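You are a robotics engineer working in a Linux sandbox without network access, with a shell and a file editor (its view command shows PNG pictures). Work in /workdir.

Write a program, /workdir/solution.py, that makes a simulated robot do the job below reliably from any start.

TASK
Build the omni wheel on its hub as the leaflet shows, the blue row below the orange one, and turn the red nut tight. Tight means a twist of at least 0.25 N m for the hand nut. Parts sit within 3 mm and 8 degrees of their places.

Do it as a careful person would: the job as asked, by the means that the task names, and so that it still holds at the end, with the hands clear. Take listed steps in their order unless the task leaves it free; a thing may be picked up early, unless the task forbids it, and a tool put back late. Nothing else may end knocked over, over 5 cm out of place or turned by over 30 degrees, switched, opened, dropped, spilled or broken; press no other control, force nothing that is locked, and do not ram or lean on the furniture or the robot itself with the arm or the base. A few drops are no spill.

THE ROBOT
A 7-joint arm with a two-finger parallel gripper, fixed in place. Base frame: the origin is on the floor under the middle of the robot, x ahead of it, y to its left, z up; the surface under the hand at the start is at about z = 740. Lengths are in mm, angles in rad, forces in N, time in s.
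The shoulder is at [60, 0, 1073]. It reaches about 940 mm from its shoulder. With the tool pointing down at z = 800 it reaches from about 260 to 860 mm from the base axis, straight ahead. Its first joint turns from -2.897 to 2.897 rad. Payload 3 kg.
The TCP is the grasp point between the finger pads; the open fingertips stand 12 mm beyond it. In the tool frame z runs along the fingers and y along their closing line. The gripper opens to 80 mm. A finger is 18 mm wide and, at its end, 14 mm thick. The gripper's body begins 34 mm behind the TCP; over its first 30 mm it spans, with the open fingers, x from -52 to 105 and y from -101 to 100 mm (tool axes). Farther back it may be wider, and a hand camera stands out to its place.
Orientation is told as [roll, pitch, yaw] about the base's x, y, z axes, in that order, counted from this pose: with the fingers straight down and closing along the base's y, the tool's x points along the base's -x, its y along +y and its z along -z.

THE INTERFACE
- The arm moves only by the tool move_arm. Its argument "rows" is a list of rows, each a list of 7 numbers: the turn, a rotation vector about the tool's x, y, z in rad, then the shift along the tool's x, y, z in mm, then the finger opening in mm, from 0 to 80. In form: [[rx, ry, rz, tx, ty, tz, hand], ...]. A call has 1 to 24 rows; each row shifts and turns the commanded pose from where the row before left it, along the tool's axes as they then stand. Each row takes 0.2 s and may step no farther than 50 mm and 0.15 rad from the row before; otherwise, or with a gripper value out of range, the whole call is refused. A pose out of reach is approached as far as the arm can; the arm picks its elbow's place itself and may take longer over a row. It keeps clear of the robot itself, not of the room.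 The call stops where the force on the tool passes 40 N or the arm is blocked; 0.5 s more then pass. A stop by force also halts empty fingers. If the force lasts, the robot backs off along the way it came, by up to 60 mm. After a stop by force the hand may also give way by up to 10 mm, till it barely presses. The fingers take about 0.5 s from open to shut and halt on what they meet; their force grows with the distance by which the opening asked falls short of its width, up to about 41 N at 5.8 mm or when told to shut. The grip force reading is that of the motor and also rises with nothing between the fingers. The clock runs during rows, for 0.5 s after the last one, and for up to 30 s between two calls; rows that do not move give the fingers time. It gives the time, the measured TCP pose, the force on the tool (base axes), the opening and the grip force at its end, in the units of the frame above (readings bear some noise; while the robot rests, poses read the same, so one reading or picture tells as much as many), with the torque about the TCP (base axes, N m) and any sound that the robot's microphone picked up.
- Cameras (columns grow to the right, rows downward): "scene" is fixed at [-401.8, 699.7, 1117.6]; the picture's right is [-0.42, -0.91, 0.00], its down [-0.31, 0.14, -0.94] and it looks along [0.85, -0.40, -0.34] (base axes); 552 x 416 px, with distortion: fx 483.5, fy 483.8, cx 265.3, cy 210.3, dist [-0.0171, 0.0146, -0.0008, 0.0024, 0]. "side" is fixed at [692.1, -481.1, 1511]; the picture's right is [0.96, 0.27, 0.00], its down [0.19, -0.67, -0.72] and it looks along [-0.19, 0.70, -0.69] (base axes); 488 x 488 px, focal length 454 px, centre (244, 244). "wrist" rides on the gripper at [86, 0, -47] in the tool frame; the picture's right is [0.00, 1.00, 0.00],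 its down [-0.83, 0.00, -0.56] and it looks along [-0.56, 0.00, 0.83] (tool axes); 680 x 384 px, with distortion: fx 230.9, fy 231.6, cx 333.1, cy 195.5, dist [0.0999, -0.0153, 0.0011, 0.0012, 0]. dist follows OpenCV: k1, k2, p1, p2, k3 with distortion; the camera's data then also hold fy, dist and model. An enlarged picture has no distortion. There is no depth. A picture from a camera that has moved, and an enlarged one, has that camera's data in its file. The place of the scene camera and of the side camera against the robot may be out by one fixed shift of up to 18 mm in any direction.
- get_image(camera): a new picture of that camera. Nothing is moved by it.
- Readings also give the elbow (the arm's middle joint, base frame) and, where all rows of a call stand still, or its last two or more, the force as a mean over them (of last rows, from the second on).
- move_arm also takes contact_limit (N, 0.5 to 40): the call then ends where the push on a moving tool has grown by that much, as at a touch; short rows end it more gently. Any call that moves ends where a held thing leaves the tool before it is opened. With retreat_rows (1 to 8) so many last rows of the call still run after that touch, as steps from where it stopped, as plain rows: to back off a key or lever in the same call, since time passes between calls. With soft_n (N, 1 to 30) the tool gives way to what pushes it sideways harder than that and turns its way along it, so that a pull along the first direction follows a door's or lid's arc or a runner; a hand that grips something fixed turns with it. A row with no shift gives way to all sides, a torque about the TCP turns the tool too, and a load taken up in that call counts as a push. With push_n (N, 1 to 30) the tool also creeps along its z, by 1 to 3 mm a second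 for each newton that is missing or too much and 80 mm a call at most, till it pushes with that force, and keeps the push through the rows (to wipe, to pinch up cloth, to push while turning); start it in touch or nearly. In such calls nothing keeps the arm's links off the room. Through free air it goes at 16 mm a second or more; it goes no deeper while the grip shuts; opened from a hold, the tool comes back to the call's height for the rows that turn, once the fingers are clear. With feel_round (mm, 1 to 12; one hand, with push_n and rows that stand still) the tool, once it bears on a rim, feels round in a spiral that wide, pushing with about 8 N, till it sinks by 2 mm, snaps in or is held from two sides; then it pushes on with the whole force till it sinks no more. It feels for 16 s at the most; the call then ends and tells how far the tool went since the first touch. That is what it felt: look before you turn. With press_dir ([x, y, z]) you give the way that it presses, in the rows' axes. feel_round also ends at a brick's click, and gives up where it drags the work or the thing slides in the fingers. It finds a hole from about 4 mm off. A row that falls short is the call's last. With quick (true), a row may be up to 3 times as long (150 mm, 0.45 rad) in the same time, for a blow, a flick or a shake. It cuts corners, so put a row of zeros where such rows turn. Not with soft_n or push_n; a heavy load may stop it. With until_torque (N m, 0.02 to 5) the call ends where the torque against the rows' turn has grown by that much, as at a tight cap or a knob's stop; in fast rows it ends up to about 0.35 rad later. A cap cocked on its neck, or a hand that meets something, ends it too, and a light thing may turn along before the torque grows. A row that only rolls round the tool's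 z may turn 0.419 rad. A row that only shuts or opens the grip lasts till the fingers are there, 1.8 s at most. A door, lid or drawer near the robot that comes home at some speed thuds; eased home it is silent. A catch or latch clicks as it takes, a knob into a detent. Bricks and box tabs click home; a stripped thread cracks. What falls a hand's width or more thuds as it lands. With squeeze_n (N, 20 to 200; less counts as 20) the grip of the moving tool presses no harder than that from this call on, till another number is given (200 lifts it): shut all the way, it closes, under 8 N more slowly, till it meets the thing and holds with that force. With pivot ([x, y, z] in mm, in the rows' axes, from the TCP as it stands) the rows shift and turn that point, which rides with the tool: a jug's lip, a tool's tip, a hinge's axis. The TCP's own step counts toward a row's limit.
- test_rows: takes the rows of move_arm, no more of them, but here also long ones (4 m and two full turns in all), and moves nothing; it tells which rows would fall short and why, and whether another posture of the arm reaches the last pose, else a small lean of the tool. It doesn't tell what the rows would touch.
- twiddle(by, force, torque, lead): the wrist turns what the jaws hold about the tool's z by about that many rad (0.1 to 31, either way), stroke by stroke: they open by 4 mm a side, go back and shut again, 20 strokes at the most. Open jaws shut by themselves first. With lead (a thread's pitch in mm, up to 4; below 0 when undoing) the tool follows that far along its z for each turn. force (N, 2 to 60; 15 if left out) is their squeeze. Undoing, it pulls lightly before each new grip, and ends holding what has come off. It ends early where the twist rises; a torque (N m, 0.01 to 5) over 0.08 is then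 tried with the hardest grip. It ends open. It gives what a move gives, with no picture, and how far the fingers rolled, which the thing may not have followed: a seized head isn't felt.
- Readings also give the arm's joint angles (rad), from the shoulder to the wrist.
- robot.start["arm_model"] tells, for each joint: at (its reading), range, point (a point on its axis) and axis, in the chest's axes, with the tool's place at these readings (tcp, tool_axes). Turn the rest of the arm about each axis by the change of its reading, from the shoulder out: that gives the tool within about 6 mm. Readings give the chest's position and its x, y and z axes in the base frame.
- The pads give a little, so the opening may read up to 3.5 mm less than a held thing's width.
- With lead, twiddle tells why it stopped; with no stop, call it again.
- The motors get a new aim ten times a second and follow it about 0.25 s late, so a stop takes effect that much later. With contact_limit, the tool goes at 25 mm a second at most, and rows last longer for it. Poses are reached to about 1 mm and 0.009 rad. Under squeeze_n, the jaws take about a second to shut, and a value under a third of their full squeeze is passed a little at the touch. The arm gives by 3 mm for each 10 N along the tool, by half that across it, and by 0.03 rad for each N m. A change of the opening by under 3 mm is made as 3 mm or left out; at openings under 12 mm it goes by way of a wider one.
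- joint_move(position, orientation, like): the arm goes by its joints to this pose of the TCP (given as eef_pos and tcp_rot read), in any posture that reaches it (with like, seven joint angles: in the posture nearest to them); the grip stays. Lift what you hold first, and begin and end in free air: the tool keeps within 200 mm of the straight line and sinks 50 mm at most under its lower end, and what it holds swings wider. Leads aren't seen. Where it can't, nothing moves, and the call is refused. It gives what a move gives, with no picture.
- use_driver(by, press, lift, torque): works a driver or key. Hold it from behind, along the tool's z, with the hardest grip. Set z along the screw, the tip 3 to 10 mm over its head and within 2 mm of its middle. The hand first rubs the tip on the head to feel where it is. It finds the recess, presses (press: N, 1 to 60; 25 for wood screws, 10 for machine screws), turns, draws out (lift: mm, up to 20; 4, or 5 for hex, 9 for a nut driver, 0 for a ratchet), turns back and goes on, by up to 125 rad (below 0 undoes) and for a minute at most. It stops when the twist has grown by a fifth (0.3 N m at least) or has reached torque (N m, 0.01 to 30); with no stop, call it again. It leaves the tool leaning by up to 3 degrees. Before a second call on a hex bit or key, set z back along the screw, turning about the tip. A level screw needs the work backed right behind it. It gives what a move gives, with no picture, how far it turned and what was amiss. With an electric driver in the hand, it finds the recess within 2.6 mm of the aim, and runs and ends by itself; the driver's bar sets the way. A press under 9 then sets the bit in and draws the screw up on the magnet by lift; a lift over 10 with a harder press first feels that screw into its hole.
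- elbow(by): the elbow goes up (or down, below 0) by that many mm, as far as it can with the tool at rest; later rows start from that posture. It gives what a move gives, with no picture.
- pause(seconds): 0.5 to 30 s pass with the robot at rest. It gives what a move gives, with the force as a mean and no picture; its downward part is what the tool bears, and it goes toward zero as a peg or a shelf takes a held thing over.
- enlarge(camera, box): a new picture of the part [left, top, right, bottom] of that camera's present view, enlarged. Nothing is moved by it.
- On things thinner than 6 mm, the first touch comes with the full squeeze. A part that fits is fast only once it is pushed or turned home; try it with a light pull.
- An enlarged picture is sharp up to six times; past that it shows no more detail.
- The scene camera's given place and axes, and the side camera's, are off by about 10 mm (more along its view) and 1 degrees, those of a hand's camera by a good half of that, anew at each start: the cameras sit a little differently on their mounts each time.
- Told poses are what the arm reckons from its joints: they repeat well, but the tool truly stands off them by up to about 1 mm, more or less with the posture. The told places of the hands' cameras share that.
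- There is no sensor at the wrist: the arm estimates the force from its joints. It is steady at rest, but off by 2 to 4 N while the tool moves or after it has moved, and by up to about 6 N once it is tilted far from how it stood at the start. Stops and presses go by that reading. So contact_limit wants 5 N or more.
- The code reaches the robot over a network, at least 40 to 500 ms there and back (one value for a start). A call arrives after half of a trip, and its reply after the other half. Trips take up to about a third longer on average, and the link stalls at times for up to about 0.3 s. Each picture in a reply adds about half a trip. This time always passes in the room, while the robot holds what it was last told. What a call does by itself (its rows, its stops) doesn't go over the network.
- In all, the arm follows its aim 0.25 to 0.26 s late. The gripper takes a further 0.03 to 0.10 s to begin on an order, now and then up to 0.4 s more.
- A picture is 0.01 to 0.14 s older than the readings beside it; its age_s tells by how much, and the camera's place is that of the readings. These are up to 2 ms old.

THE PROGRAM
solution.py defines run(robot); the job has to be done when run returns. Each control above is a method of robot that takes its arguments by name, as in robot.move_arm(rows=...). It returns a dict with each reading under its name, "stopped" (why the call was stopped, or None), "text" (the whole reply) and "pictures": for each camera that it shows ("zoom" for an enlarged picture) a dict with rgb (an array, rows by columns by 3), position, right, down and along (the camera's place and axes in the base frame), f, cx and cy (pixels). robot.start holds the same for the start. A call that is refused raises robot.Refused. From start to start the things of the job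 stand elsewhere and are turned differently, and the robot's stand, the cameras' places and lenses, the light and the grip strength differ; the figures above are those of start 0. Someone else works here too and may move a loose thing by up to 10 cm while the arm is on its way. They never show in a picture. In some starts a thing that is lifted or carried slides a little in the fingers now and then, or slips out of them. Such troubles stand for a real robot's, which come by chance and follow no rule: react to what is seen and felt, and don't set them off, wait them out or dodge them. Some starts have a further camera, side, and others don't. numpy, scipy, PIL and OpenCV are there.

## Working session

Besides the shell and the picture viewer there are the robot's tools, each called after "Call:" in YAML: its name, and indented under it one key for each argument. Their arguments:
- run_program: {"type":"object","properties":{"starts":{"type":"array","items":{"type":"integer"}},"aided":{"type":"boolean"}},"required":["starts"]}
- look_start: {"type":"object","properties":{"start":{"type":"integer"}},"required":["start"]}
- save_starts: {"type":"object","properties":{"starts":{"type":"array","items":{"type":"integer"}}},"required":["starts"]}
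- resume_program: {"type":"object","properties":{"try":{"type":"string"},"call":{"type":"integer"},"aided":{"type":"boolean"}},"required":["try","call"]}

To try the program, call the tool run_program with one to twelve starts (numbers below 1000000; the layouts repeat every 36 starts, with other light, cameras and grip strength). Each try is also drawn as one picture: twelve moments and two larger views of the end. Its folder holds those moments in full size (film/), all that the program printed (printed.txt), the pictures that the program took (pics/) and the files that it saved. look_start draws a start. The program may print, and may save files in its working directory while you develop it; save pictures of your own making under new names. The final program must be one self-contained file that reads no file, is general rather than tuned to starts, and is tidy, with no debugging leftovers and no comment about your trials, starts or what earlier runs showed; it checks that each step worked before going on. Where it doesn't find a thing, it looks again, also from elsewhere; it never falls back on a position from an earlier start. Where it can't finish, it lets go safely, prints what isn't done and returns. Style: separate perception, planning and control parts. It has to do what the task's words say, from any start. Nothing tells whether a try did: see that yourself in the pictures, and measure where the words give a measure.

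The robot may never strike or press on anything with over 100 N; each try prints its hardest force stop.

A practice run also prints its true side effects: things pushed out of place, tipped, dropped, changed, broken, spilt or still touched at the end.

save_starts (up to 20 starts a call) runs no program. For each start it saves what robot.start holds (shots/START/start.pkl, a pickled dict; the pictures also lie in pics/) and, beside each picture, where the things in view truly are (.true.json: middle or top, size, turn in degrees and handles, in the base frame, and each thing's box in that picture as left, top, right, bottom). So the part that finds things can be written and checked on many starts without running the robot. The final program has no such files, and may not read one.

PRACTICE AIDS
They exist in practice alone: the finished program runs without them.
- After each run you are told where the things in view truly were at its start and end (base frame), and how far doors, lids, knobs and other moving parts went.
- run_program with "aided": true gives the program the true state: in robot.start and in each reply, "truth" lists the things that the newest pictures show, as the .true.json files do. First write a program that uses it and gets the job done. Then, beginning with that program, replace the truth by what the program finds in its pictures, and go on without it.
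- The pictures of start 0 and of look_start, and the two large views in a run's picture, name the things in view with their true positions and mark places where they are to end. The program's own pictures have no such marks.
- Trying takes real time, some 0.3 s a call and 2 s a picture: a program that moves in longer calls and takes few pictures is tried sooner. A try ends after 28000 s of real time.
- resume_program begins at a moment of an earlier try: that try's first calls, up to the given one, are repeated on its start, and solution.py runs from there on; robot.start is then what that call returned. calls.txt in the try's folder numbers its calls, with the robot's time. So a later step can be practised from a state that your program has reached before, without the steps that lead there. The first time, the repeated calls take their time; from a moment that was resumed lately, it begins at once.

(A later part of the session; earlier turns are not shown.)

```bash
cd /workdir && cat dev/src/2_perception.py
```

```text
# ======================================================================================
# Perception: from the wrist camera's pictures to the poses of things
# ======================================================================================

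def ramp(values, zero, one):
    return np.clip((values - zero) / (one - zero), 0, 1)


def sample(image, pixels):
    pixels = np.clip(pixels, -1e4, 1e4).astype(np.float32)
    flat = pixels.reshape(pixels.shape[0], -1, 2)
    values = cv2.remap(image, flat[..., 0], flat[..., 1], cv2.INTER_LINEAR,
                       borderMode=cv2.BORDER_REPLICATE)
    return values.reshape(pixels.shape[:-1] + image.shape[2:])


def told_frame(picture):
    axes = np.array([picture["right"], picture["down"], picture["along"]], float).T
    return Pose(picture["position"], Rotation.from_matrix(axes).as_matrix())


def project(lens, points):
    """Pixels of points in the camera's frame; points outside its view land outside the picture."""
    x, y = np.moveaxis(points[..., :2] / np.maximum(points[..., 2:], 1e-3), -1, 0)
    k1, k2, p1, p2 = lens.get("dist", np.zeros(4))[:4]
    r2 = np.minimum(x * x + y * y, 4.0)
    gain = 1 + k1 * r2 + k2 * r2 * r2
    x, y = np.clip(x, -20, 20), np.clip(y, -20, 20)
    u = x * gain + 2 * p1 * x * y + p2 * (r2 + 2 * x * x)
    v = y * gain + p1 * (r2 + 2 * y * y) + 2 * p2 * x * y
    return np.stack([u * lens["f"] + lens["cx"], v * lens.get("fy", lens["f"]) + lens["cy"]], -1)


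class Camera:
    """The wrist camera: its lens, its told mount, the error of that, and the table's colour."""

    def __init__(self, picture, tool):
        self.lens = picture
        self.told_mount = tool.inv() @ told_frame(picture)
        self.error = Pose()
        self.table_colour = np.median(picture["rgb"].reshape(-1, 3), 0)

    @property
    def mount(self):
        return self.told_mount @ self.error

    def box_around(self, tool, points):
        """The part of the picture that shows the points, or None if it shows too little of them."""
        height, width = self.lens["rgb"].shape[:2]
        pixels = project(self.lens, (tool @ self.mount).inv().apply(points))
        low = np.maximum(pixels.min(0), 0)
        high = np.minimum(pixels.max(0), [width, height])
        return None if (high - low).min() < 16 else [int(v) for v in (*low, *high)]


class View:
    """One picture with its geometry, and its colours as multiples of the table's colour."""

    def __init__(self, camera, picture, opening):
        self.camera, self.picture, self.opening = camera, picture, opening
        self.told = told_frame(picture)
        self.tool = self.told @ camera.told_mount.inv()
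        self.refresh()

    def refresh(self):
        """Takes over the camera's present calibration."""
        self.frame = self.told @ self.camera.error
        self.eye = self.frame.p
        self.colour = (self.picture["rgb"] / self.camera.table_colour).astype(np.float32)
        self._channels = {}
        self.clear = np.ones(self.colour.shape[:2], np.float32)
        self.clear[[0, 1, -2, -1]] = self.clear[:, [0, 1, -2, -1]] = 0
        for low, high in finger_boxes(self.opening):
            corners = np.array(list(itertools.product(*zip(low - 1.0, high + 1.0))))
            self.blank(self.clear, self.tool.apply(corners))

    def project(self, points):
        return project(self.picture, self.frame.inv().apply(points))

    def rays(self, pixels):
        lens = self.picture
        matrix = np.array([[lens["f"], 0, lens["cx"]], [0, lens.get("fy", lens["f"]), lens["cy"]],
                           [0, 0, 1]], float)
        flat = cv2.undistortPoints(np.array(pixels, float)[:, None], matrix,
                                   np.array(lens.get("dist", np.zeros(5)), float))
        return unit(at_height(flat[:, 0], 1.0) @ self.frame.R.T)

    def blank(self, mask, corners):
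        """Zeroes the mask where the convex body with these corners shows."""
        steps = np.linspace(0, 1, 7)[:, None, None, None]
        points = (corners[:, None] * steps + corners * (1 - steps)).reshape(-1, 3)
        points = self.frame.inv().apply(points)
        points = points[points[:, 2] > 0.15 * np.linalg.norm(points, axis=1)]
        if len(points) > 2:
            hull = cv2.convexHull(project(self.picture, points).round().astype(np.int32))
            cv2.fillConvexPoly(mask, hull, 0)

    def without(self, solids):
        """The same view with these bodies masked out."""
        view = copy.copy(self)
        view.clear = self.clear.copy()
        for solid in solids:
            self.blank(view.clear, solid.corners)
        return view

    def shows(self, points):
        return sample(self.clear, self.project(points)) > 0.99

    def channel(self, shade, blur):
        if (shade, blur) not in self._channels:
            r, g, b = np.moveaxis(self.colour, -1, 0)
            image = {"blue": lambda: (b - r) / 1.5, "orange": lambda: r - (g + b) / 2,
                     "red": lambda: r - g, "bright": lambda: (r + g + b) / 4,
                     "dark": lambda: -np.sqrt((r + g + b) / 1.5)}[shade]()
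            self._channels[shade, blur] = cv2.GaussianBlur(image, (0, 0), blur)
        return self._channels[shade, blur]


# ---- Exact poses: a shape's outline is laid on the edges in the pictures ----

def trace(shape, pose, view):
    """The outline's points, pixels, normals in the picture and pixel motion per mm along these."""
    local, tangents, outward, side = shape.contour(pose.inv().apply(view.eye))
    points = pose.apply(local)
    pixels = view.project(points)
    jacobian = np.stack([view.project(points + 0.01 * e) - pixels for e in np.eye(3)], -1) / 0.01
    run = np.einsum("nij,nj->ni", jacobian, tangents @ pose.R.T)
    normals = unit(run[:, ::-1] * [1, -1])
    slope = np.einsum("ni,nij->nj", normals, jacobian)
    sign = np.sign((slope * (outward @ pose.R.T)).sum(1, keepdims=True))
    keep = (sample(view.clear, pixels) > 0.99) & (sign[:, 0] != 0)
    return local[keep], pixels[keep], (normals * sign)[keep], (slope * sign)[keep], side[keep]


def edge_strength(view, shade, pixels, normals, width):
    """By how much the channel falls across the pixels, along the normals."""
    width = 2 ** (round(2 * np.log2(max(width, 1.0))) / 2)
    image = view.channel(shade, width / 1.5)
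    return sample(image, pixels - width * normals) - sample(image, pixels + width * normals)


@dataclass
class Matches:
    """Outline points (shape's frame), each with the plane of sight in which its edge was seen."""
    points: np.ndarray
    normals: np.ndarray
    offsets: np.ndarray
    sought: int
    pixel: float

    def misses(self, pose):
        return (pose.apply(self.points) * self.normals).sum(1) - self.offsets


def match_edges(shape, pose, view, reach):
    """Seeks the edge for each outline point, up to reach mm to either side."""
    local, pixels, normals, slope, side = trace(shape, pose, view)
    scale = np.linalg.norm(slope, axis=1)
    pixel = 1 / np.median(scale) if len(scale) else 1.0
    reach = max(reach, 2.5 * pixel)
    keep = (side < 0.8 * pixel) | (side > 1.2 * reach)    # else the side's foot could be mistaken
    if keep.sum() < 8:
        return Matches(np.zeros((0, 3)), np.zeros((0, 3)), np.zeros(0), 0, pixel)
    local, pixels, normals, slope, scale = (a[keep] for a in (local, pixels, normals, slope, scale))
    steps = np.linspace(-1, 1, 25)
    track = pixels[:, None] + steps[:, None] * reach / pixel * normals[:, None]
    strength = edge_strength(view, shape.shade, track, normals[:, None], reach / pixel / 4)
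    best = 1 + np.argmax((strength * (1 - 0.4 * steps ** 2))[:, 1:-1], 1)
    rows = np.arange(len(best))
    before, peak, after = (strength[rows, best + i] for i in (-1, 0, 1))
    fine = np.clip(0.5 * (before - after) / np.minimum(before - 2 * peak + after, -1e-9), -1, 1)
    shift = (steps[best] + fine / 12) * reach / pixel / scale
    found = (peak > 0.04) & (peak > 1.25 * strength.min(1)) & (np.abs(fine) < 1)
    found &= sample(view.clear, track[rows, best]) > 0.99
    planes = unit(slope)
    offsets = (pose.apply(local) * planes).sum(1) + shift
    return Matches(local[found], planes[found], offsets[found], len(best), pixel)


def fit_pose(shape, guess, views, spread, reaches=(2.5, 1.2, 0.6), start=None):
    """Fits the shape to the views. spread: how far the pose may be from guess, in guess's axes."""
    pose, prior = start or guess, np.kron(np.eye(2), guess.R.T) / np.reshape(spread, (6, 1))
    for reach in reaches:
        matches = [match_edges(shape, pose, view, reach) for view in views]
        for _ in range(5):
            normal = prior.T @ prior
            pull = normal @ np.r_[pose.p - guess.p, to_rotvec(pose.R @ guess.R.T)]
            for match in matches:
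                miss = match.misses(pose)
                weight = 1 / (1 + (miss / max(reach / 2.5, match.pixel)) ** 2) ** 2
                weight *= 40 / max(match.sought, 40) / max(0.08, 0.4 * match.pixel) ** 2
                rows = np.c_[match.normals, np.cross(match.points @ pose.R.T, match.normals)]
                normal = normal + rows.T @ (rows * weight[:, None])
                pull = pull + rows.T @ (miss * weight)
            step = -np.linalg.solve(normal, pull)
            pose = Pose(pose.p + step[:3], from_rotvec(step[3:]) @ pose.R)
    leeway = min(0.45, 0.6 * reaches[-1] + 0.1)
    quality = min((np.abs(match.misses(pose)) < max(leeway, 0.8 * match.pixel)).sum()
                  / max(match.sought, shape.least_seen) for match in matches)
    return Thing(shape, pose, float(quality), views[-1])


def search_pose(shape, guess, view, spans, step):
    """The shape where it has the best contrast, on a grid of shifts and turns in guess's axes."""
    local, _, normals, slope, _ = trace(shape, guess, view)
    if len(local) < 8:
        return Thing(shape, guess)
    thin = max(1, len(local) // (30 if shape is ROLLER else 70))
    share = min(1.0, len(local) / shape.least_seen)
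    local, normals = local[::thin], normals[::thin]
    sizes = np.r_[[step] * 3, [step / shape.radius] * 3]
    counts = np.ceil(np.array(spans) / sizes).astype(int)
    grid = np.mgrid[tuple(slice(-n, n + 1) for n in counts)].reshape(6, -1).T * sizes
    turns = from_rotvec(grid[:, 3:])
    pixels = view.project(guess.apply(local @ turns.transpose(0, 2, 1) + grid[:, None, :3]))
    width = 0.8 * step * np.median(np.linalg.norm(slope, axis=1))
    strength = np.clip(edge_strength(view, shape.shade, pixels, normals, width), -0.1, 0.45)
    contrast = (strength * sample(view.clear, pixels)).mean(1) * share
    best = np.argmax(contrast)
    return Thing(shape, guess @ Pose(grid[best, :3], turns[best]), float(contrast[best]), view)


def on_table(shift=10.0, lift=0.5, turn=0.3):
    """The spread of a thing that lies flat."""
    return shift, shift, lift, 0.002, 0.002, turn


ANY_ROLLER_POSE = 10.0, 10.0, 5.0, 0.01, 0.15, 0.3


def upright(roller_pose, up=UP):
    """The same roller, rolled about its axle until its z axis is nearest to up."""
    axle = roller_pose.R[:, 0]
    side = unit(np.cross(up, axle))
    return Pose(roller_pose.p, np.c_[axle, side, np.cross(axle, side)])


def has_slots(thing):
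    """Whether a plate is darker where a carrier has its slots than on the top beside them."""
    def brightness(spot):
        points = thing.pose.apply(at_height(np.vstack(
            [turn_outline(np.array([spot, (spot[0], -spot[1])]), k * SECTOR) for k in range(6)]),
            thing.shape.height))
        values = sample(thing.view.channel("bright", 0.7), thing.view.project(points))
        return np.where(thing.view.shows(points), values, np.nan)

    ratios = brightness((65.6, 23.5)) / brightness((63.5, 30.0))
    ratios = ratios[np.isfinite(ratios)]
    return len(ratios) > 0 and np.median(np.abs(np.log(ratios))) > 0.13


def calibrate(camera, sightings, table):
    """Sets the camera's error so that the sightings agree on one plate on the table. Gives that."""
    sets = []
    for thing in sightings:
        match = match_edges(thing.shape, thing.pose, thing.view, 0.6)
        good = np.abs(match.misses(thing.pose)) < max(0.45, match.pixel)
        sets.append((thing.view.told, match.points[good], match.normals[good] @ thing.view.frame.R))

    def unpack(x):
        axes = rot("z", x[9]) @ from_rotvec([*x[10:], 0])
        return Pose(x[:3], from_rotvec(x[3:6])), Pose(x[6:9], axes)

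    def misses(x):
        error, pose = unpack(x)
        seen = [(((told @ error).inv() @ pose).apply(points) * normals).sum(1)
                * np.sqrt(10 / len(points)) / 0.3 for told, points, normals in sets]
        priors = [x[:3] / 10, x[3:6] / 0.02, x[10:] / 0.002, (x[8:9] - table) / 0.02]
        return np.concatenate(seen + priors)

    first = sightings[0]
    start = np.r_[np.zeros(6), first.pose.p, first.pose.yaw, 0, 0]
    camera.error, pose = unpack(least_squares(misses, start, x_scale="jac").x)
    for thing in sightings:
        thing.view.refresh()
        thing.become(fit_pose(thing.shape, pose, [thing.view], (3, 3, 3, 0.02, 0.02, 0.05)))
    return Thing(first.shape, pose, view=first.view)


def sight_plate(closeups):
    """Exact sightings of one plate by an uncalibrated camera, from pairs of rough plate and view."""
    colour, spread = closeups[0][0].shape.shade, (15, 15, 15, 0.02, 0.02, 0.2)
    fits = {CARRIER[colour]: [], COVER[colour]: []}
    for (rough, view), shape in itertools.product(closeups, fits):
        turns = np.round((closeups[0][0].pose.yaw - rough.pose.yaw) / SECTOR)
        guess = rough.pose.turned("z", turns * SECTOR)
        start = search_pose(shape, guess, view, (18, 18, 18, 0, 0, 0.08), 3.0).pose
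        fits[shape].append(fit_pose(shape, guess, [view], spread, (4, 2.5, 1.2, 0.6), start))
    slotted = np.mean([has_slots(thing) for thing in fits[CARRIER[colour]]]) > 0.5
    return [thing for thing in fits[(CARRIER if slotted else COVER)[colour]] if thing.quality > 0.5]


def table_colour(views, plates):
    """The median colour of the table round the plates."""
    colours = []
    for view, thing in itertools.product(views, plates):
        ring = thing.pose.apply(at_height(regular(40, PLATE_RADIUS + 30), 0.0))
        colours += list(sample(view.picture["rgb"], view.project(ring))[view.shows(ring)])
    return np.median(colours, 0)


# ---- Rough places: outlines are matched to a map of colours, drawn as from above ----

def evidence(view, what):
    """How much each pixel looks like the material, from 0 to 1."""
    r, g, b = np.moveaxis(cv2.GaussianBlur(view.colour, (0, 0), 0.8) + 0.02, -1, 0)
    cold, warm = (b - r) / (b + r), (r - g) / (r + g)
    if what == "blue":
        return ramp(cold, 0.28, 0.42) * ramp((b - g) / (b + g), 0.16, 0.26)
    if what == "orange":
        return ramp(warm, 0.12, 0.22) * ramp(b / g, 1.05, 0.85)
    if what == "red":
        return ramp(warm, 0.25, 0.38) * ramp(b / g, 0.7, 0.9)
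    if what == "black":
        return ramp(np.maximum(np.maximum(r, g), b), 0.52, 0.26)
< truncated lines 318-377 >
...ase on it, shows round the thing."""
    if any(fixture is not None and flat_distance(thing.pose.p, fixture.pose.p) < fixture.shape.radius
           for fixture in (scene.rack, scene.base)):
        return True
    ring = thing.pose.p + at_height(regular(36, thing.shape.radius + 15), -thing.shape.rest)
    colours = sample(thing.view.colour, thing.view.project(ring)) + 0.02
    table = (np.ptp(np.log(colours), axis=1) < 0.16) & (colours.mean(1) > 0.4)
    return table.mean() > 0.3 and 150 < flat_distance(thing.pose.p, SHOULDER) < 1050


def spot_plates(view, scene, colour):
    """The plates of one colour that lie on the table, roughly, and all taken for covers."""
    shape = COVER[colour]
    return [Thing(shape, standing(pose, scene.table), score, view)
            for score, pose in match_outline(view, scene, colour, shape.rings, scene.table + 9,
                                             SECTOR, 0.45, cell=3.0, band=14.0)]


def identify_plate(rough):
    """The plate exactly, as a carrier or a cover."""
    view, colour = rough.view, rough.shape.shade
    fits = [locate_flat(Thing(kind[colour], rough.pose), [view], 7.0) for kind in (CARRIER, COVER)]
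    return fits[0] if has_slots(fits[0]) else fits[1]


def locate_flat(thing, views, span=0.0):
    """A plate's or nut's exact pose. It is taken to lie flat unless the views show otherwise."""
    shape, guess = thing.shape, thing.pose
    spans = span, span, 0, 0, 0, span / shape.radius
    start = search_pose(shape, guess, views[0], spans, 1.5).pose
    found = fit_pose(shape, guess, views, on_table(lift=0.5 * len(views)), start=start)
    if found.quality < 0.6:
        tilted = fit_pose(shape, guess, views, (10, 10, 8, 0.1, 0.1, 0.3), (5, 3, 2, 1, 0.6), start)
        found = tilted if tilted.quality > found.quality + 0.2 else found
    return found


def spot_nuts(view, scene):
    matches = match_outline(view, scene, "red", NUT.rings[:1], scene.table + 12, 0.1, 0.5)
    return [locate_flat(Thing(NUT, standing(pose, scene.floor(pose.p))), [view], 6.0)
            for _, pose in matches]


def seek_roller(view, centres, span, tilts=(0.0,)):
    """The likeliest rough poses of a roller within span of one of the centres, the best first."""
    guesses = [Pose(centre, rot("z", yaw) @ rot("y", tilt))
               for centre in centres for yaw in np.arange(12) * np.pi / 12 for tilt in tilts]
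    found = [search_pose(ROLLER, guess, view, (span, span, 0, 0, 0, 0), 2.0) for guess in guesses]
    found.sort(key=lambda thing: -thing.quality)
    return [thing.pose for thing in found[:1 + len(tilts)] if thing.quality > 0.18]


def first_good(fits, enough=0.85):
    """The first fit of this quality, or else the best."""
    tried = []
    for thing in fits:
        tried.append(thing)
        if thing.quality > enough:
            break
    return best_of(tried)


def behind_rails(view, scene, point):
    """The view without those rails of the rack that stand between the eye and the point."""
    if scene.rack is None or flat_distance(point, scene.rack.pose.p) > 160:
        return view
    near, far = scene.rack.pose.inv().apply([view.eye, point])[:, 1]
    return view.without(rail for rail, y in zip(scene.rack.solids(), RAIL_PLACES)
                        if (near - y) * (far - y) < 0 and abs(far - y) < 45)


def locate_roller(guess, views, scene):
    """A roller's exact pose. It is taken to lie on the floor unless the views show otherwise."""
    views = [behind_rails(view, scene, guess.p) for view in views]
    best = fit_pose(ROLLER, upright(guess), views, ANY_ROLLER_POSE, (4, 2.5, 1.2, 0.6))
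    sight = best.pose.p - views[-1].eye
    drop = scene.floor(best.pose.p) + ROLLER.rest - best.pose.p[2]
    if abs(drop) < 12:
        level = Pose.level(*(best.pose.p + sight * drop / sight[2]), best.pose.yaw)
        lying = fit_pose(ROLLER, level, views, (10, 10, 0.1, 0.01, 0.01, 0.3))
        if drop > 0 or lying.quality > best.quality - 0.12:
            best = replace(lying, quality=max(lying.quality, best.quality))
    return replace(best, pose=upright(best.pose))


def spot_rollers(view, scene, farthest):
    found = []
    for _, pose in match_outline(view, scene, "black", ROLLER.rings, scene.table + 12, np.pi, 0.3,
                                 cell=3.0, band=6.0):
        rough = Thing(ROLLER, standing(pose, scene.floor(pose.p) + ROLLER.rest), view=view)
        if rough.range < farthest + 20 and is_on_bench(rough, scene):
            guesses = seek_roller(behind_rails(view, scene, pose.p), [rough.pose.p], 14.0)
            best = first_good(locate_roller(guess, [view], scene) for guess in guesses)
            in_rack = scene.rack and scene.rack.is_under(pose.p)
            if best and best.quality > (0.6 if in_rack else 0.74):
                found.append(best)
    return distinct(found, 15)


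def spot_strays(views, scene, level):
    """Rollers that lie on the wheel, whose top is at this level, or hang from it."""
    seated = [thing for thing in scene.mounted if thing.shape is ROLLER]
    views = [view.without(scene.hub.solids()[:2]) for view in views]
    bare, found = views[0].without(solids_of(seated)), []
    for _, pose in match_outline(bare, scene, "black", ROLLER.rings, level, np.pi, 0.25, band=6.0):
        if flat_distance(pose.p, scene.hub.pose.p) < PLATE_RADIUS + 25:
            sight = (pose.p - bare.eye) / (pose.p - bare.eye)[2]
            guesses = seek_roller(bare, [pose.p + rise * sight for rise in (8, -8)], 12.0,
                                  both_ways(0, 0.45, 0.9))
            found += [fit_in_depth(guess, views) for guess in guesses]
    return distinct([thing for thing in found if thing.quality > 0.5 and all(
        np.linalg.norm(thing.pose.p - other.pose.p) > 15 for other in seated)], 15)


def fit_in_depth(guess, views):
    """A roller in any pose: fitted to the first view, and moved along its sight to suit the rest."""
    spread = 10, 10, 10, 0.01, 0.3, 0.3
    pose = fit_pose(ROLLER, guess, views[:1], spread, (4, 2.5, 1.2)).pose
    sight = unit(pose.p - views[0].eye)
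    rough = best_of(search_pose(ROLLER, Pose(pose.p + depth * sight, pose.R), views[-1], [0] * 6, 3.0)
                    for depth in range(-15, 16, 3))
    found = fit_pose(ROLLER, rough.pose, views, spread, (4, 2.5, 1.2, 0.6))
    return replace(found, pose=upright(found.pose))


def locate(thing, views, scene):
    if thing.shape is ROLLER:
        return locate_roller(thing.pose, views, scene)
    return locate_flat(thing, views)


def facing(view, scene, point):
    """The view without those parts of the wheel that may hide, or be taken for, a thing at point."""
    if scene.hub is None:
        return view
    above = [thing for thing in scene.mounted if thing.shape is ROLLER
             or thing.pose.p[2] > point[2]]
    hub = scene.hub.solids()
    return view.without(solids_of(above) + (hub if point[2] < scene.hub.pose.p[2] else hub[:2]))


def update_scene(scene, view, farthest=400.0):
    """Enters the loose things that the view shows, and strikes out those that are gone."""
    low = facing(view, scene, scene.table * UP)
    seen = spot_rollers(low, scene, farthest) + spot_nuts(low, scene)
    seen += [identify_plate(rough) for colour in COVER for rough in spot_plates(low, scene, colour)
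             if rough.range < farthest]
    seen = [thing for thing in seen if thing.range < farthest and thing.quality > 0.55
            and is_on_bench(thing, scene)]
    for known in list(scene.loose):
        twins = [thing for thing in seen if thing.shape.shade == known.shape.shade
                 and flat_distance(thing.pose.p, known.pose.p) < max(16, 0.6 * known.shape.radius)]
        seen = [thing for thing in seen if thing not in twins]
        distance = np.linalg.norm(known.pose.p - view.eye)
        if twins and (distance < 300 or distance < known.range):
            known.become(twins[0])
        elif not twins and distance < 330:
            open_view = low if known.pose.p[2] < scene.table + 30 else facing(view, scene, known.pose.p)
            if open_view.shows(known.cloud()).mean() > 0.6:
                again = locate(known, [open_view], scene)
                if again.quality < 0.5 or np.linalg.norm(again.pose.p - known.pose.p) > 12:
                    scene.loose.remove(known)
                else:
                    known.become(again)
    scene.loose += seen


def locate_in_seat(seat, view):
    found = fit_pose(ROLLER, seat, [view], ANY_ROLLER_POSE)
    return replace(found, pose=upright(found.pose))


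def is_seated(found, seat):
    off = seat.inv() @ found.pose
    return found.quality > 0.4 and np.linalg.norm(off.p) < 2.5 and abs(off.R[0, 0]) > np.cos(4.5 * DEG)


def is_in_slots(held, view, seat):
    """Whether the roller in the fingers is down in its seat, and hasn't been turned on the way."""
    found = fit_pose(ROLLER, view.tool @ held.pose, [view], (2, 0.5, 2, 0.01, 0.1, 0.01))
    return is_seated(found, seat)


def locate_on_hub(shape, place, views, scene):
    """A plate or nut on the hub: in its place, caught higher up, or the one that lies below."""
    views = [view.without(scene.hub.solids()[:2]) for view in views]
    spans = 0, 0, 30, 0, 0, shape.period / 2
    rough = search_pose(shape, place.raised(20), views[-1], spans, 1.5).pose
    starts = [place, search_pose(shape, rough, views[0], (0, 0, 8, 0, 0, 0), 1.0).pose]
    return best_of(fit_pose(shape, start, views, (2, 2, 10, 0.03, 0.03, 0.1)) for start in starts)


def locate_held(held, view):
    """Where the thing in the fingers is now, in the tool's frame.

    It may have slid along the pads, and turned about the line along which they close.
    """
    shape, spread, reaches = held.shape, (4, 4, 4, 0.03, 0.03, 0.03), (2.5, 1.5, 0.8, 0.5)
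    if shape is ROLLER:
        shape, spread, reaches = HELD_ROLLER, (4, 0.5, 4, 0.01, 0.1, 0.01), (1.5, 0.8, 0.4, 0.15)
    best = fit_pose(shape, view.tool @ held.pose, [view], spread, reaches)
    for turn in both_ways(0, 4, 8, 12, 16, 20, 25, 30, 36):
        if best.quality > 0.92:
            break
        guess = view.tool @ Pose(held.pose.p, rot("y", turn * DEG) @ held.pose.R)
        across = np.abs(held.pose.R[1]) > 0.9
        start = search_pose(shape, guess, view, [*np.where(across, 0, 9), 0, 0, 0], 1.0).pose
        found = fit_pose(shape, start, [view], spread, reaches)
        best = found if found.quality > best.quality + 0.05 else best
    return Thing(held.shape, view.tool.inv() @ best.pose, best.quality, view)


# ---- The fixtures: the hub in its base, the rack and the leaflet ----

def spot_base(views, scene):
    rings = HUB_BASE.rings + [regular(12, 26.0)]
    found = [Thing(HUB_BASE, standing(pose, scene.table), score, view) for view in views
             for score, pose in match_outline(view, scene, "charcoal", rings, scene.table + 6, np.pi,
                                              0.55, cell=3.0, band=15.0)]
    return best_of(found)


def locate_hub(base, view):
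    """The hub, by the hexagon of its flange."""
    guess = base.pose.raised(FLANGE_HEIGHT)
    start = search_pose(HUB, guess, view, (5, 5, 0, 0, 0, SECTOR / 2), 1.0).pose
    view = view.without(Thing(HUB, start).solids()[:2])
    return fit_pose(HUB, guess, [view], on_table(lift=0.05, turn=1.0), (1.5, 0.8, 0.6), start)


def spot_rack(views, scene):
    found = [(score, view, standing(pose, scene.table)) for view in views
             for score, pose in match_outline(view, scene, "grey", [rectangle(97, 97)], scene.table + 8,
                                              np.pi / 2, 0.45, cell=4.0, band=25.0)]
    if not found:
        return None
    _, view, pose = max(found, key=lambda entry: entry[0])
    return best_of(locate_rack(pose.turned("z", turn), [view], 10.0) for turn in (0, np.pi / 2))


def locate_rack(guess, views, span):
    start = search_pose(RACK, guess, views[0], (0, span, 0, 0, 0, span / 100), 1.5).pose
    return fit_pose(RACK, guess, views, on_table(4.0, 0.5, 0.1), (1.5, 1.0), start)


def print_points(views, table, leeway):
    """Points above the table, found as marks that look the same in two of the views."""
    sift, features, points = cv2.SIFT_create(contrastThreshold=0.02), [], []
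    for view in views:
        grey = cv2.resize(cv2.cvtColor(view.picture["rgb"], cv2.COLOR_RGB2GRAY), None, fx=2, fy=2,
                          interpolation=cv2.INTER_CUBIC)
        marks, codes = sift.detectAndCompute(grey, cv2.resize(np.uint8(view.clear), None, fx=2, fy=2))
        if len(marks) > 1:
            features.append((view.eye, view.rays([np.array(m.pt) / 2 - 0.25 for m in marks]), codes))
    for (eye_a, rays_a, codes_a), (eye_b, rays_b, codes_b) in itertools.combinations(features, 2):
        for best, second in cv2.BFMatcher().knnMatch(codes_a, codes_b, k=2):
            a, b = rays_a[best.queryIdx], rays_b[best.trainIdx]
            if best.distance < 0.8 * second.distance and a @ b < 0.985:
                s, t = np.linalg.lstsq(np.c_[a, -b], eye_b - eye_a, rcond=None)[0]
                if min(s, t) > 150 and np.linalg.norm(eye_a + s * a - eye_b - t * b) < leeway:
                    points.append((eye_a + s * a + eye_b + t * b) / 2)
    return np.array([p for p in points if table + 25 < p[2] < table + 300]).reshape(-1, 3)


def find_leaflet(views, table, leeway):
    """The leaning leaflet with the room behind it; leeway is how far the views may disagree."""
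    points = print_points(views, table, leeway)
    if len(points) < 12:
        return None
    triples = points[np.random.default_rng(0).integers(len(points), size=(1500, 3))]
    normals = unit(np.cross(triples[:, 1] - triples[:, 0], triples[:, 2] - triples[:, 0]))
    near = np.abs(normals @ points.T - (normals * triples[:, 0]).sum(1)[:, None]) < leeway
    near &= np.abs(np.abs(normals[:, 2:]) - 0.5) < 0.25
    board = points[near[np.argmax(near.sum(1))]]
    if len(board) < 12:
        return None
    middle = board.mean(0)
    normal = np.linalg.svd(board - middle, full_matrices=False)[2][2]
    across = unit(np.cross(UP, normal))
    slope = np.cross(normal, across)
    slope /= slope[2]
    foot = middle - slope * (middle[2] - table)
    marks = np.arange(-LEAFLET_WIDTH, LEAFLET_WIDTH, 4.0)
    band = foot + marks[:, None, None] * across + np.arange(15, 120, 10)[:, None] * slope
    white = np.zeros(len(marks))
    for view in views:
        r, _, b = np.moveaxis(sample(view.colour, view.project(band)) + 0.02, -1, 0)
        white += ((2 * ramp((b - r) / (b + r), 0.04, 0.1) - 1) * view.shows(band)).mean(1)
    count = int(LEAFLET_WIDTH / 4)
    left = marks[np.argmax(np.convolve(white, np.ones(count), "valid"))]
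    profile = [foot, foot + slope * LEAFLET_HEIGHT, foot + slope * LEAFLET_HEIGHT * [1.1, 1.1, 0]]
    return Solid(np.array([corner + end * across for corner in profile
                           for end in (left - 2 * leeway, left + LEAFLET_WIDTH + 2 * leeway)]))
```

```bash
cd /workdir && sed -n 315,382p dev/src/2_perception.py
```

```text
        return ramp(warm, 0.25, 0.38) * ramp(b / g, 0.7, 0.9)
    if what == "black":
        return ramp(np.maximum(np.maximum(r, g), b), 0.52, 0.26)
    neutral = ramp(cold, 0.36, 0.28) * ramp(warm, -0.16, -0.1)
    if what == "charcoal":
        return ramp((r + g + b) / 3, 0.68, 0.5) * ramp(cold, -0.02, 0.04) * neutral
    return ramp(cold, 0.05, 0.11) * neutral * ramp(g, 0.3, 0.45)    # light grey


def match_outline(view, scene, what, rings, z, period, least, cell=2.0, band=8.0):
    """Level poses, best first, at which the outline is filled with the material and rimmed by none."""
    radius = np.linalg.norm(rings[0], axis=1).max()
    span = np.arange(-1.6, 1.6, cell / (view.eye[2] - z)) * (view.eye[2] - z)
    points = np.dstack([*np.meshgrid(span + view.eye[0], span + view.eye[1]),
                        np.full((len(span),) * 2, z)])
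    pixels = view.project(points)
    clear = view.clear.copy()
    if scene.leaflet is not None:
        view.blank(clear, scene.leaflet.corners)
    valid = sample(clear, pixels) * (np.linalg.norm(points - view.eye, axis=2) < 2 * (view.eye[2] - z))
    rows, columns = np.flatnonzero(valid.any(1)), np.flatnonzero(valid.any(0))
    if len(rows) < 5 or len(columns) < 5:
        return []
    crop = np.s_[rows[0]:rows[-1] + 1, columns[0]:columns[-1] + 1]
    points, valid = points[crop], valid[crop].astype(np.float32)
    image = sample(evidence(view, what), pixels[crop])
    filled, empty = image * valid, (1 - image) * valid + 0.5 * (1 - valid)
    half = int((radius + band) / cell) + 3
    angles = np.linspace(0, period, max(1, int(period * radius / cell / 2.5)), endpoint=False)
    scores = []
    for angle in angles:
        inside = np.zeros((2 * half + 1,) * 2, np.uint8)
        cv2.fillPoly(inside, [np.int32((turn_outline(ring, angle) / cell + half) * 16)
                              for ring in rings], 1, shift=4)
        away = cv2.distanceTransform(1 - inside, cv2.DIST_L2, 3) * cell
        rim = ((away > 1.2 * cell) & (away <= band + cell)).astype(np.float32)
        core = cv2.erode(inside, np.ones((3, 3), np.uint8)).astype(np.float32)
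        scores.append(cv2.filter2D(filled, -1, core / core.sum(), borderType=cv2.BORDER_CONSTANT)
                      * cv2.filter2D(empty, -1, rim / rim.sum(), borderType=cv2.BORDER_CONSTANT))
    score, turn = np.max(scores, 0), np.argmax(scores, 0)
    found = []
    while score.max() > least and len(found) < 25:
        spot = np.unravel_index(np.argmax(score), score.shape)
        found.append((float(score[spot]), Pose(points[spot], rot("z", angles[turn[spot]]))))
        score[np.linalg.norm(points - points[spot], axis=2) < 0.85 * radius] = 0
    return found


def distinct(things, distance):
    """The best of each group of things that lie within distance of each other."""
    kept = []
    for thing in sorted(things, key=lambda thing: -thing.quality):
        if all(flat_distance(thing.pose.p, other.pose.p) > distance for other in kept):
            kept.append(thing)
    return kept


def standing(pose, z):
    return Pose([*pose.p[:2], z], pose.R)


def is_on_bench(thing, scene):
    """Whether the table, or the rack or the hub's base on it, shows round the thing."""
    if any(fixture is not None and flat_distance(thing.pose.p, fixture.pose.p) < fixture.shape.radius
           for fixture in (scene.rack, scene.base)):
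        return True
    ring = thing.pose.p + at_height(regular(36, thing.shape.radius + 15), -thing.shape.rest)
    colours = sample(thing.view.colour, thing.view.project(ring)) + 0.02
```

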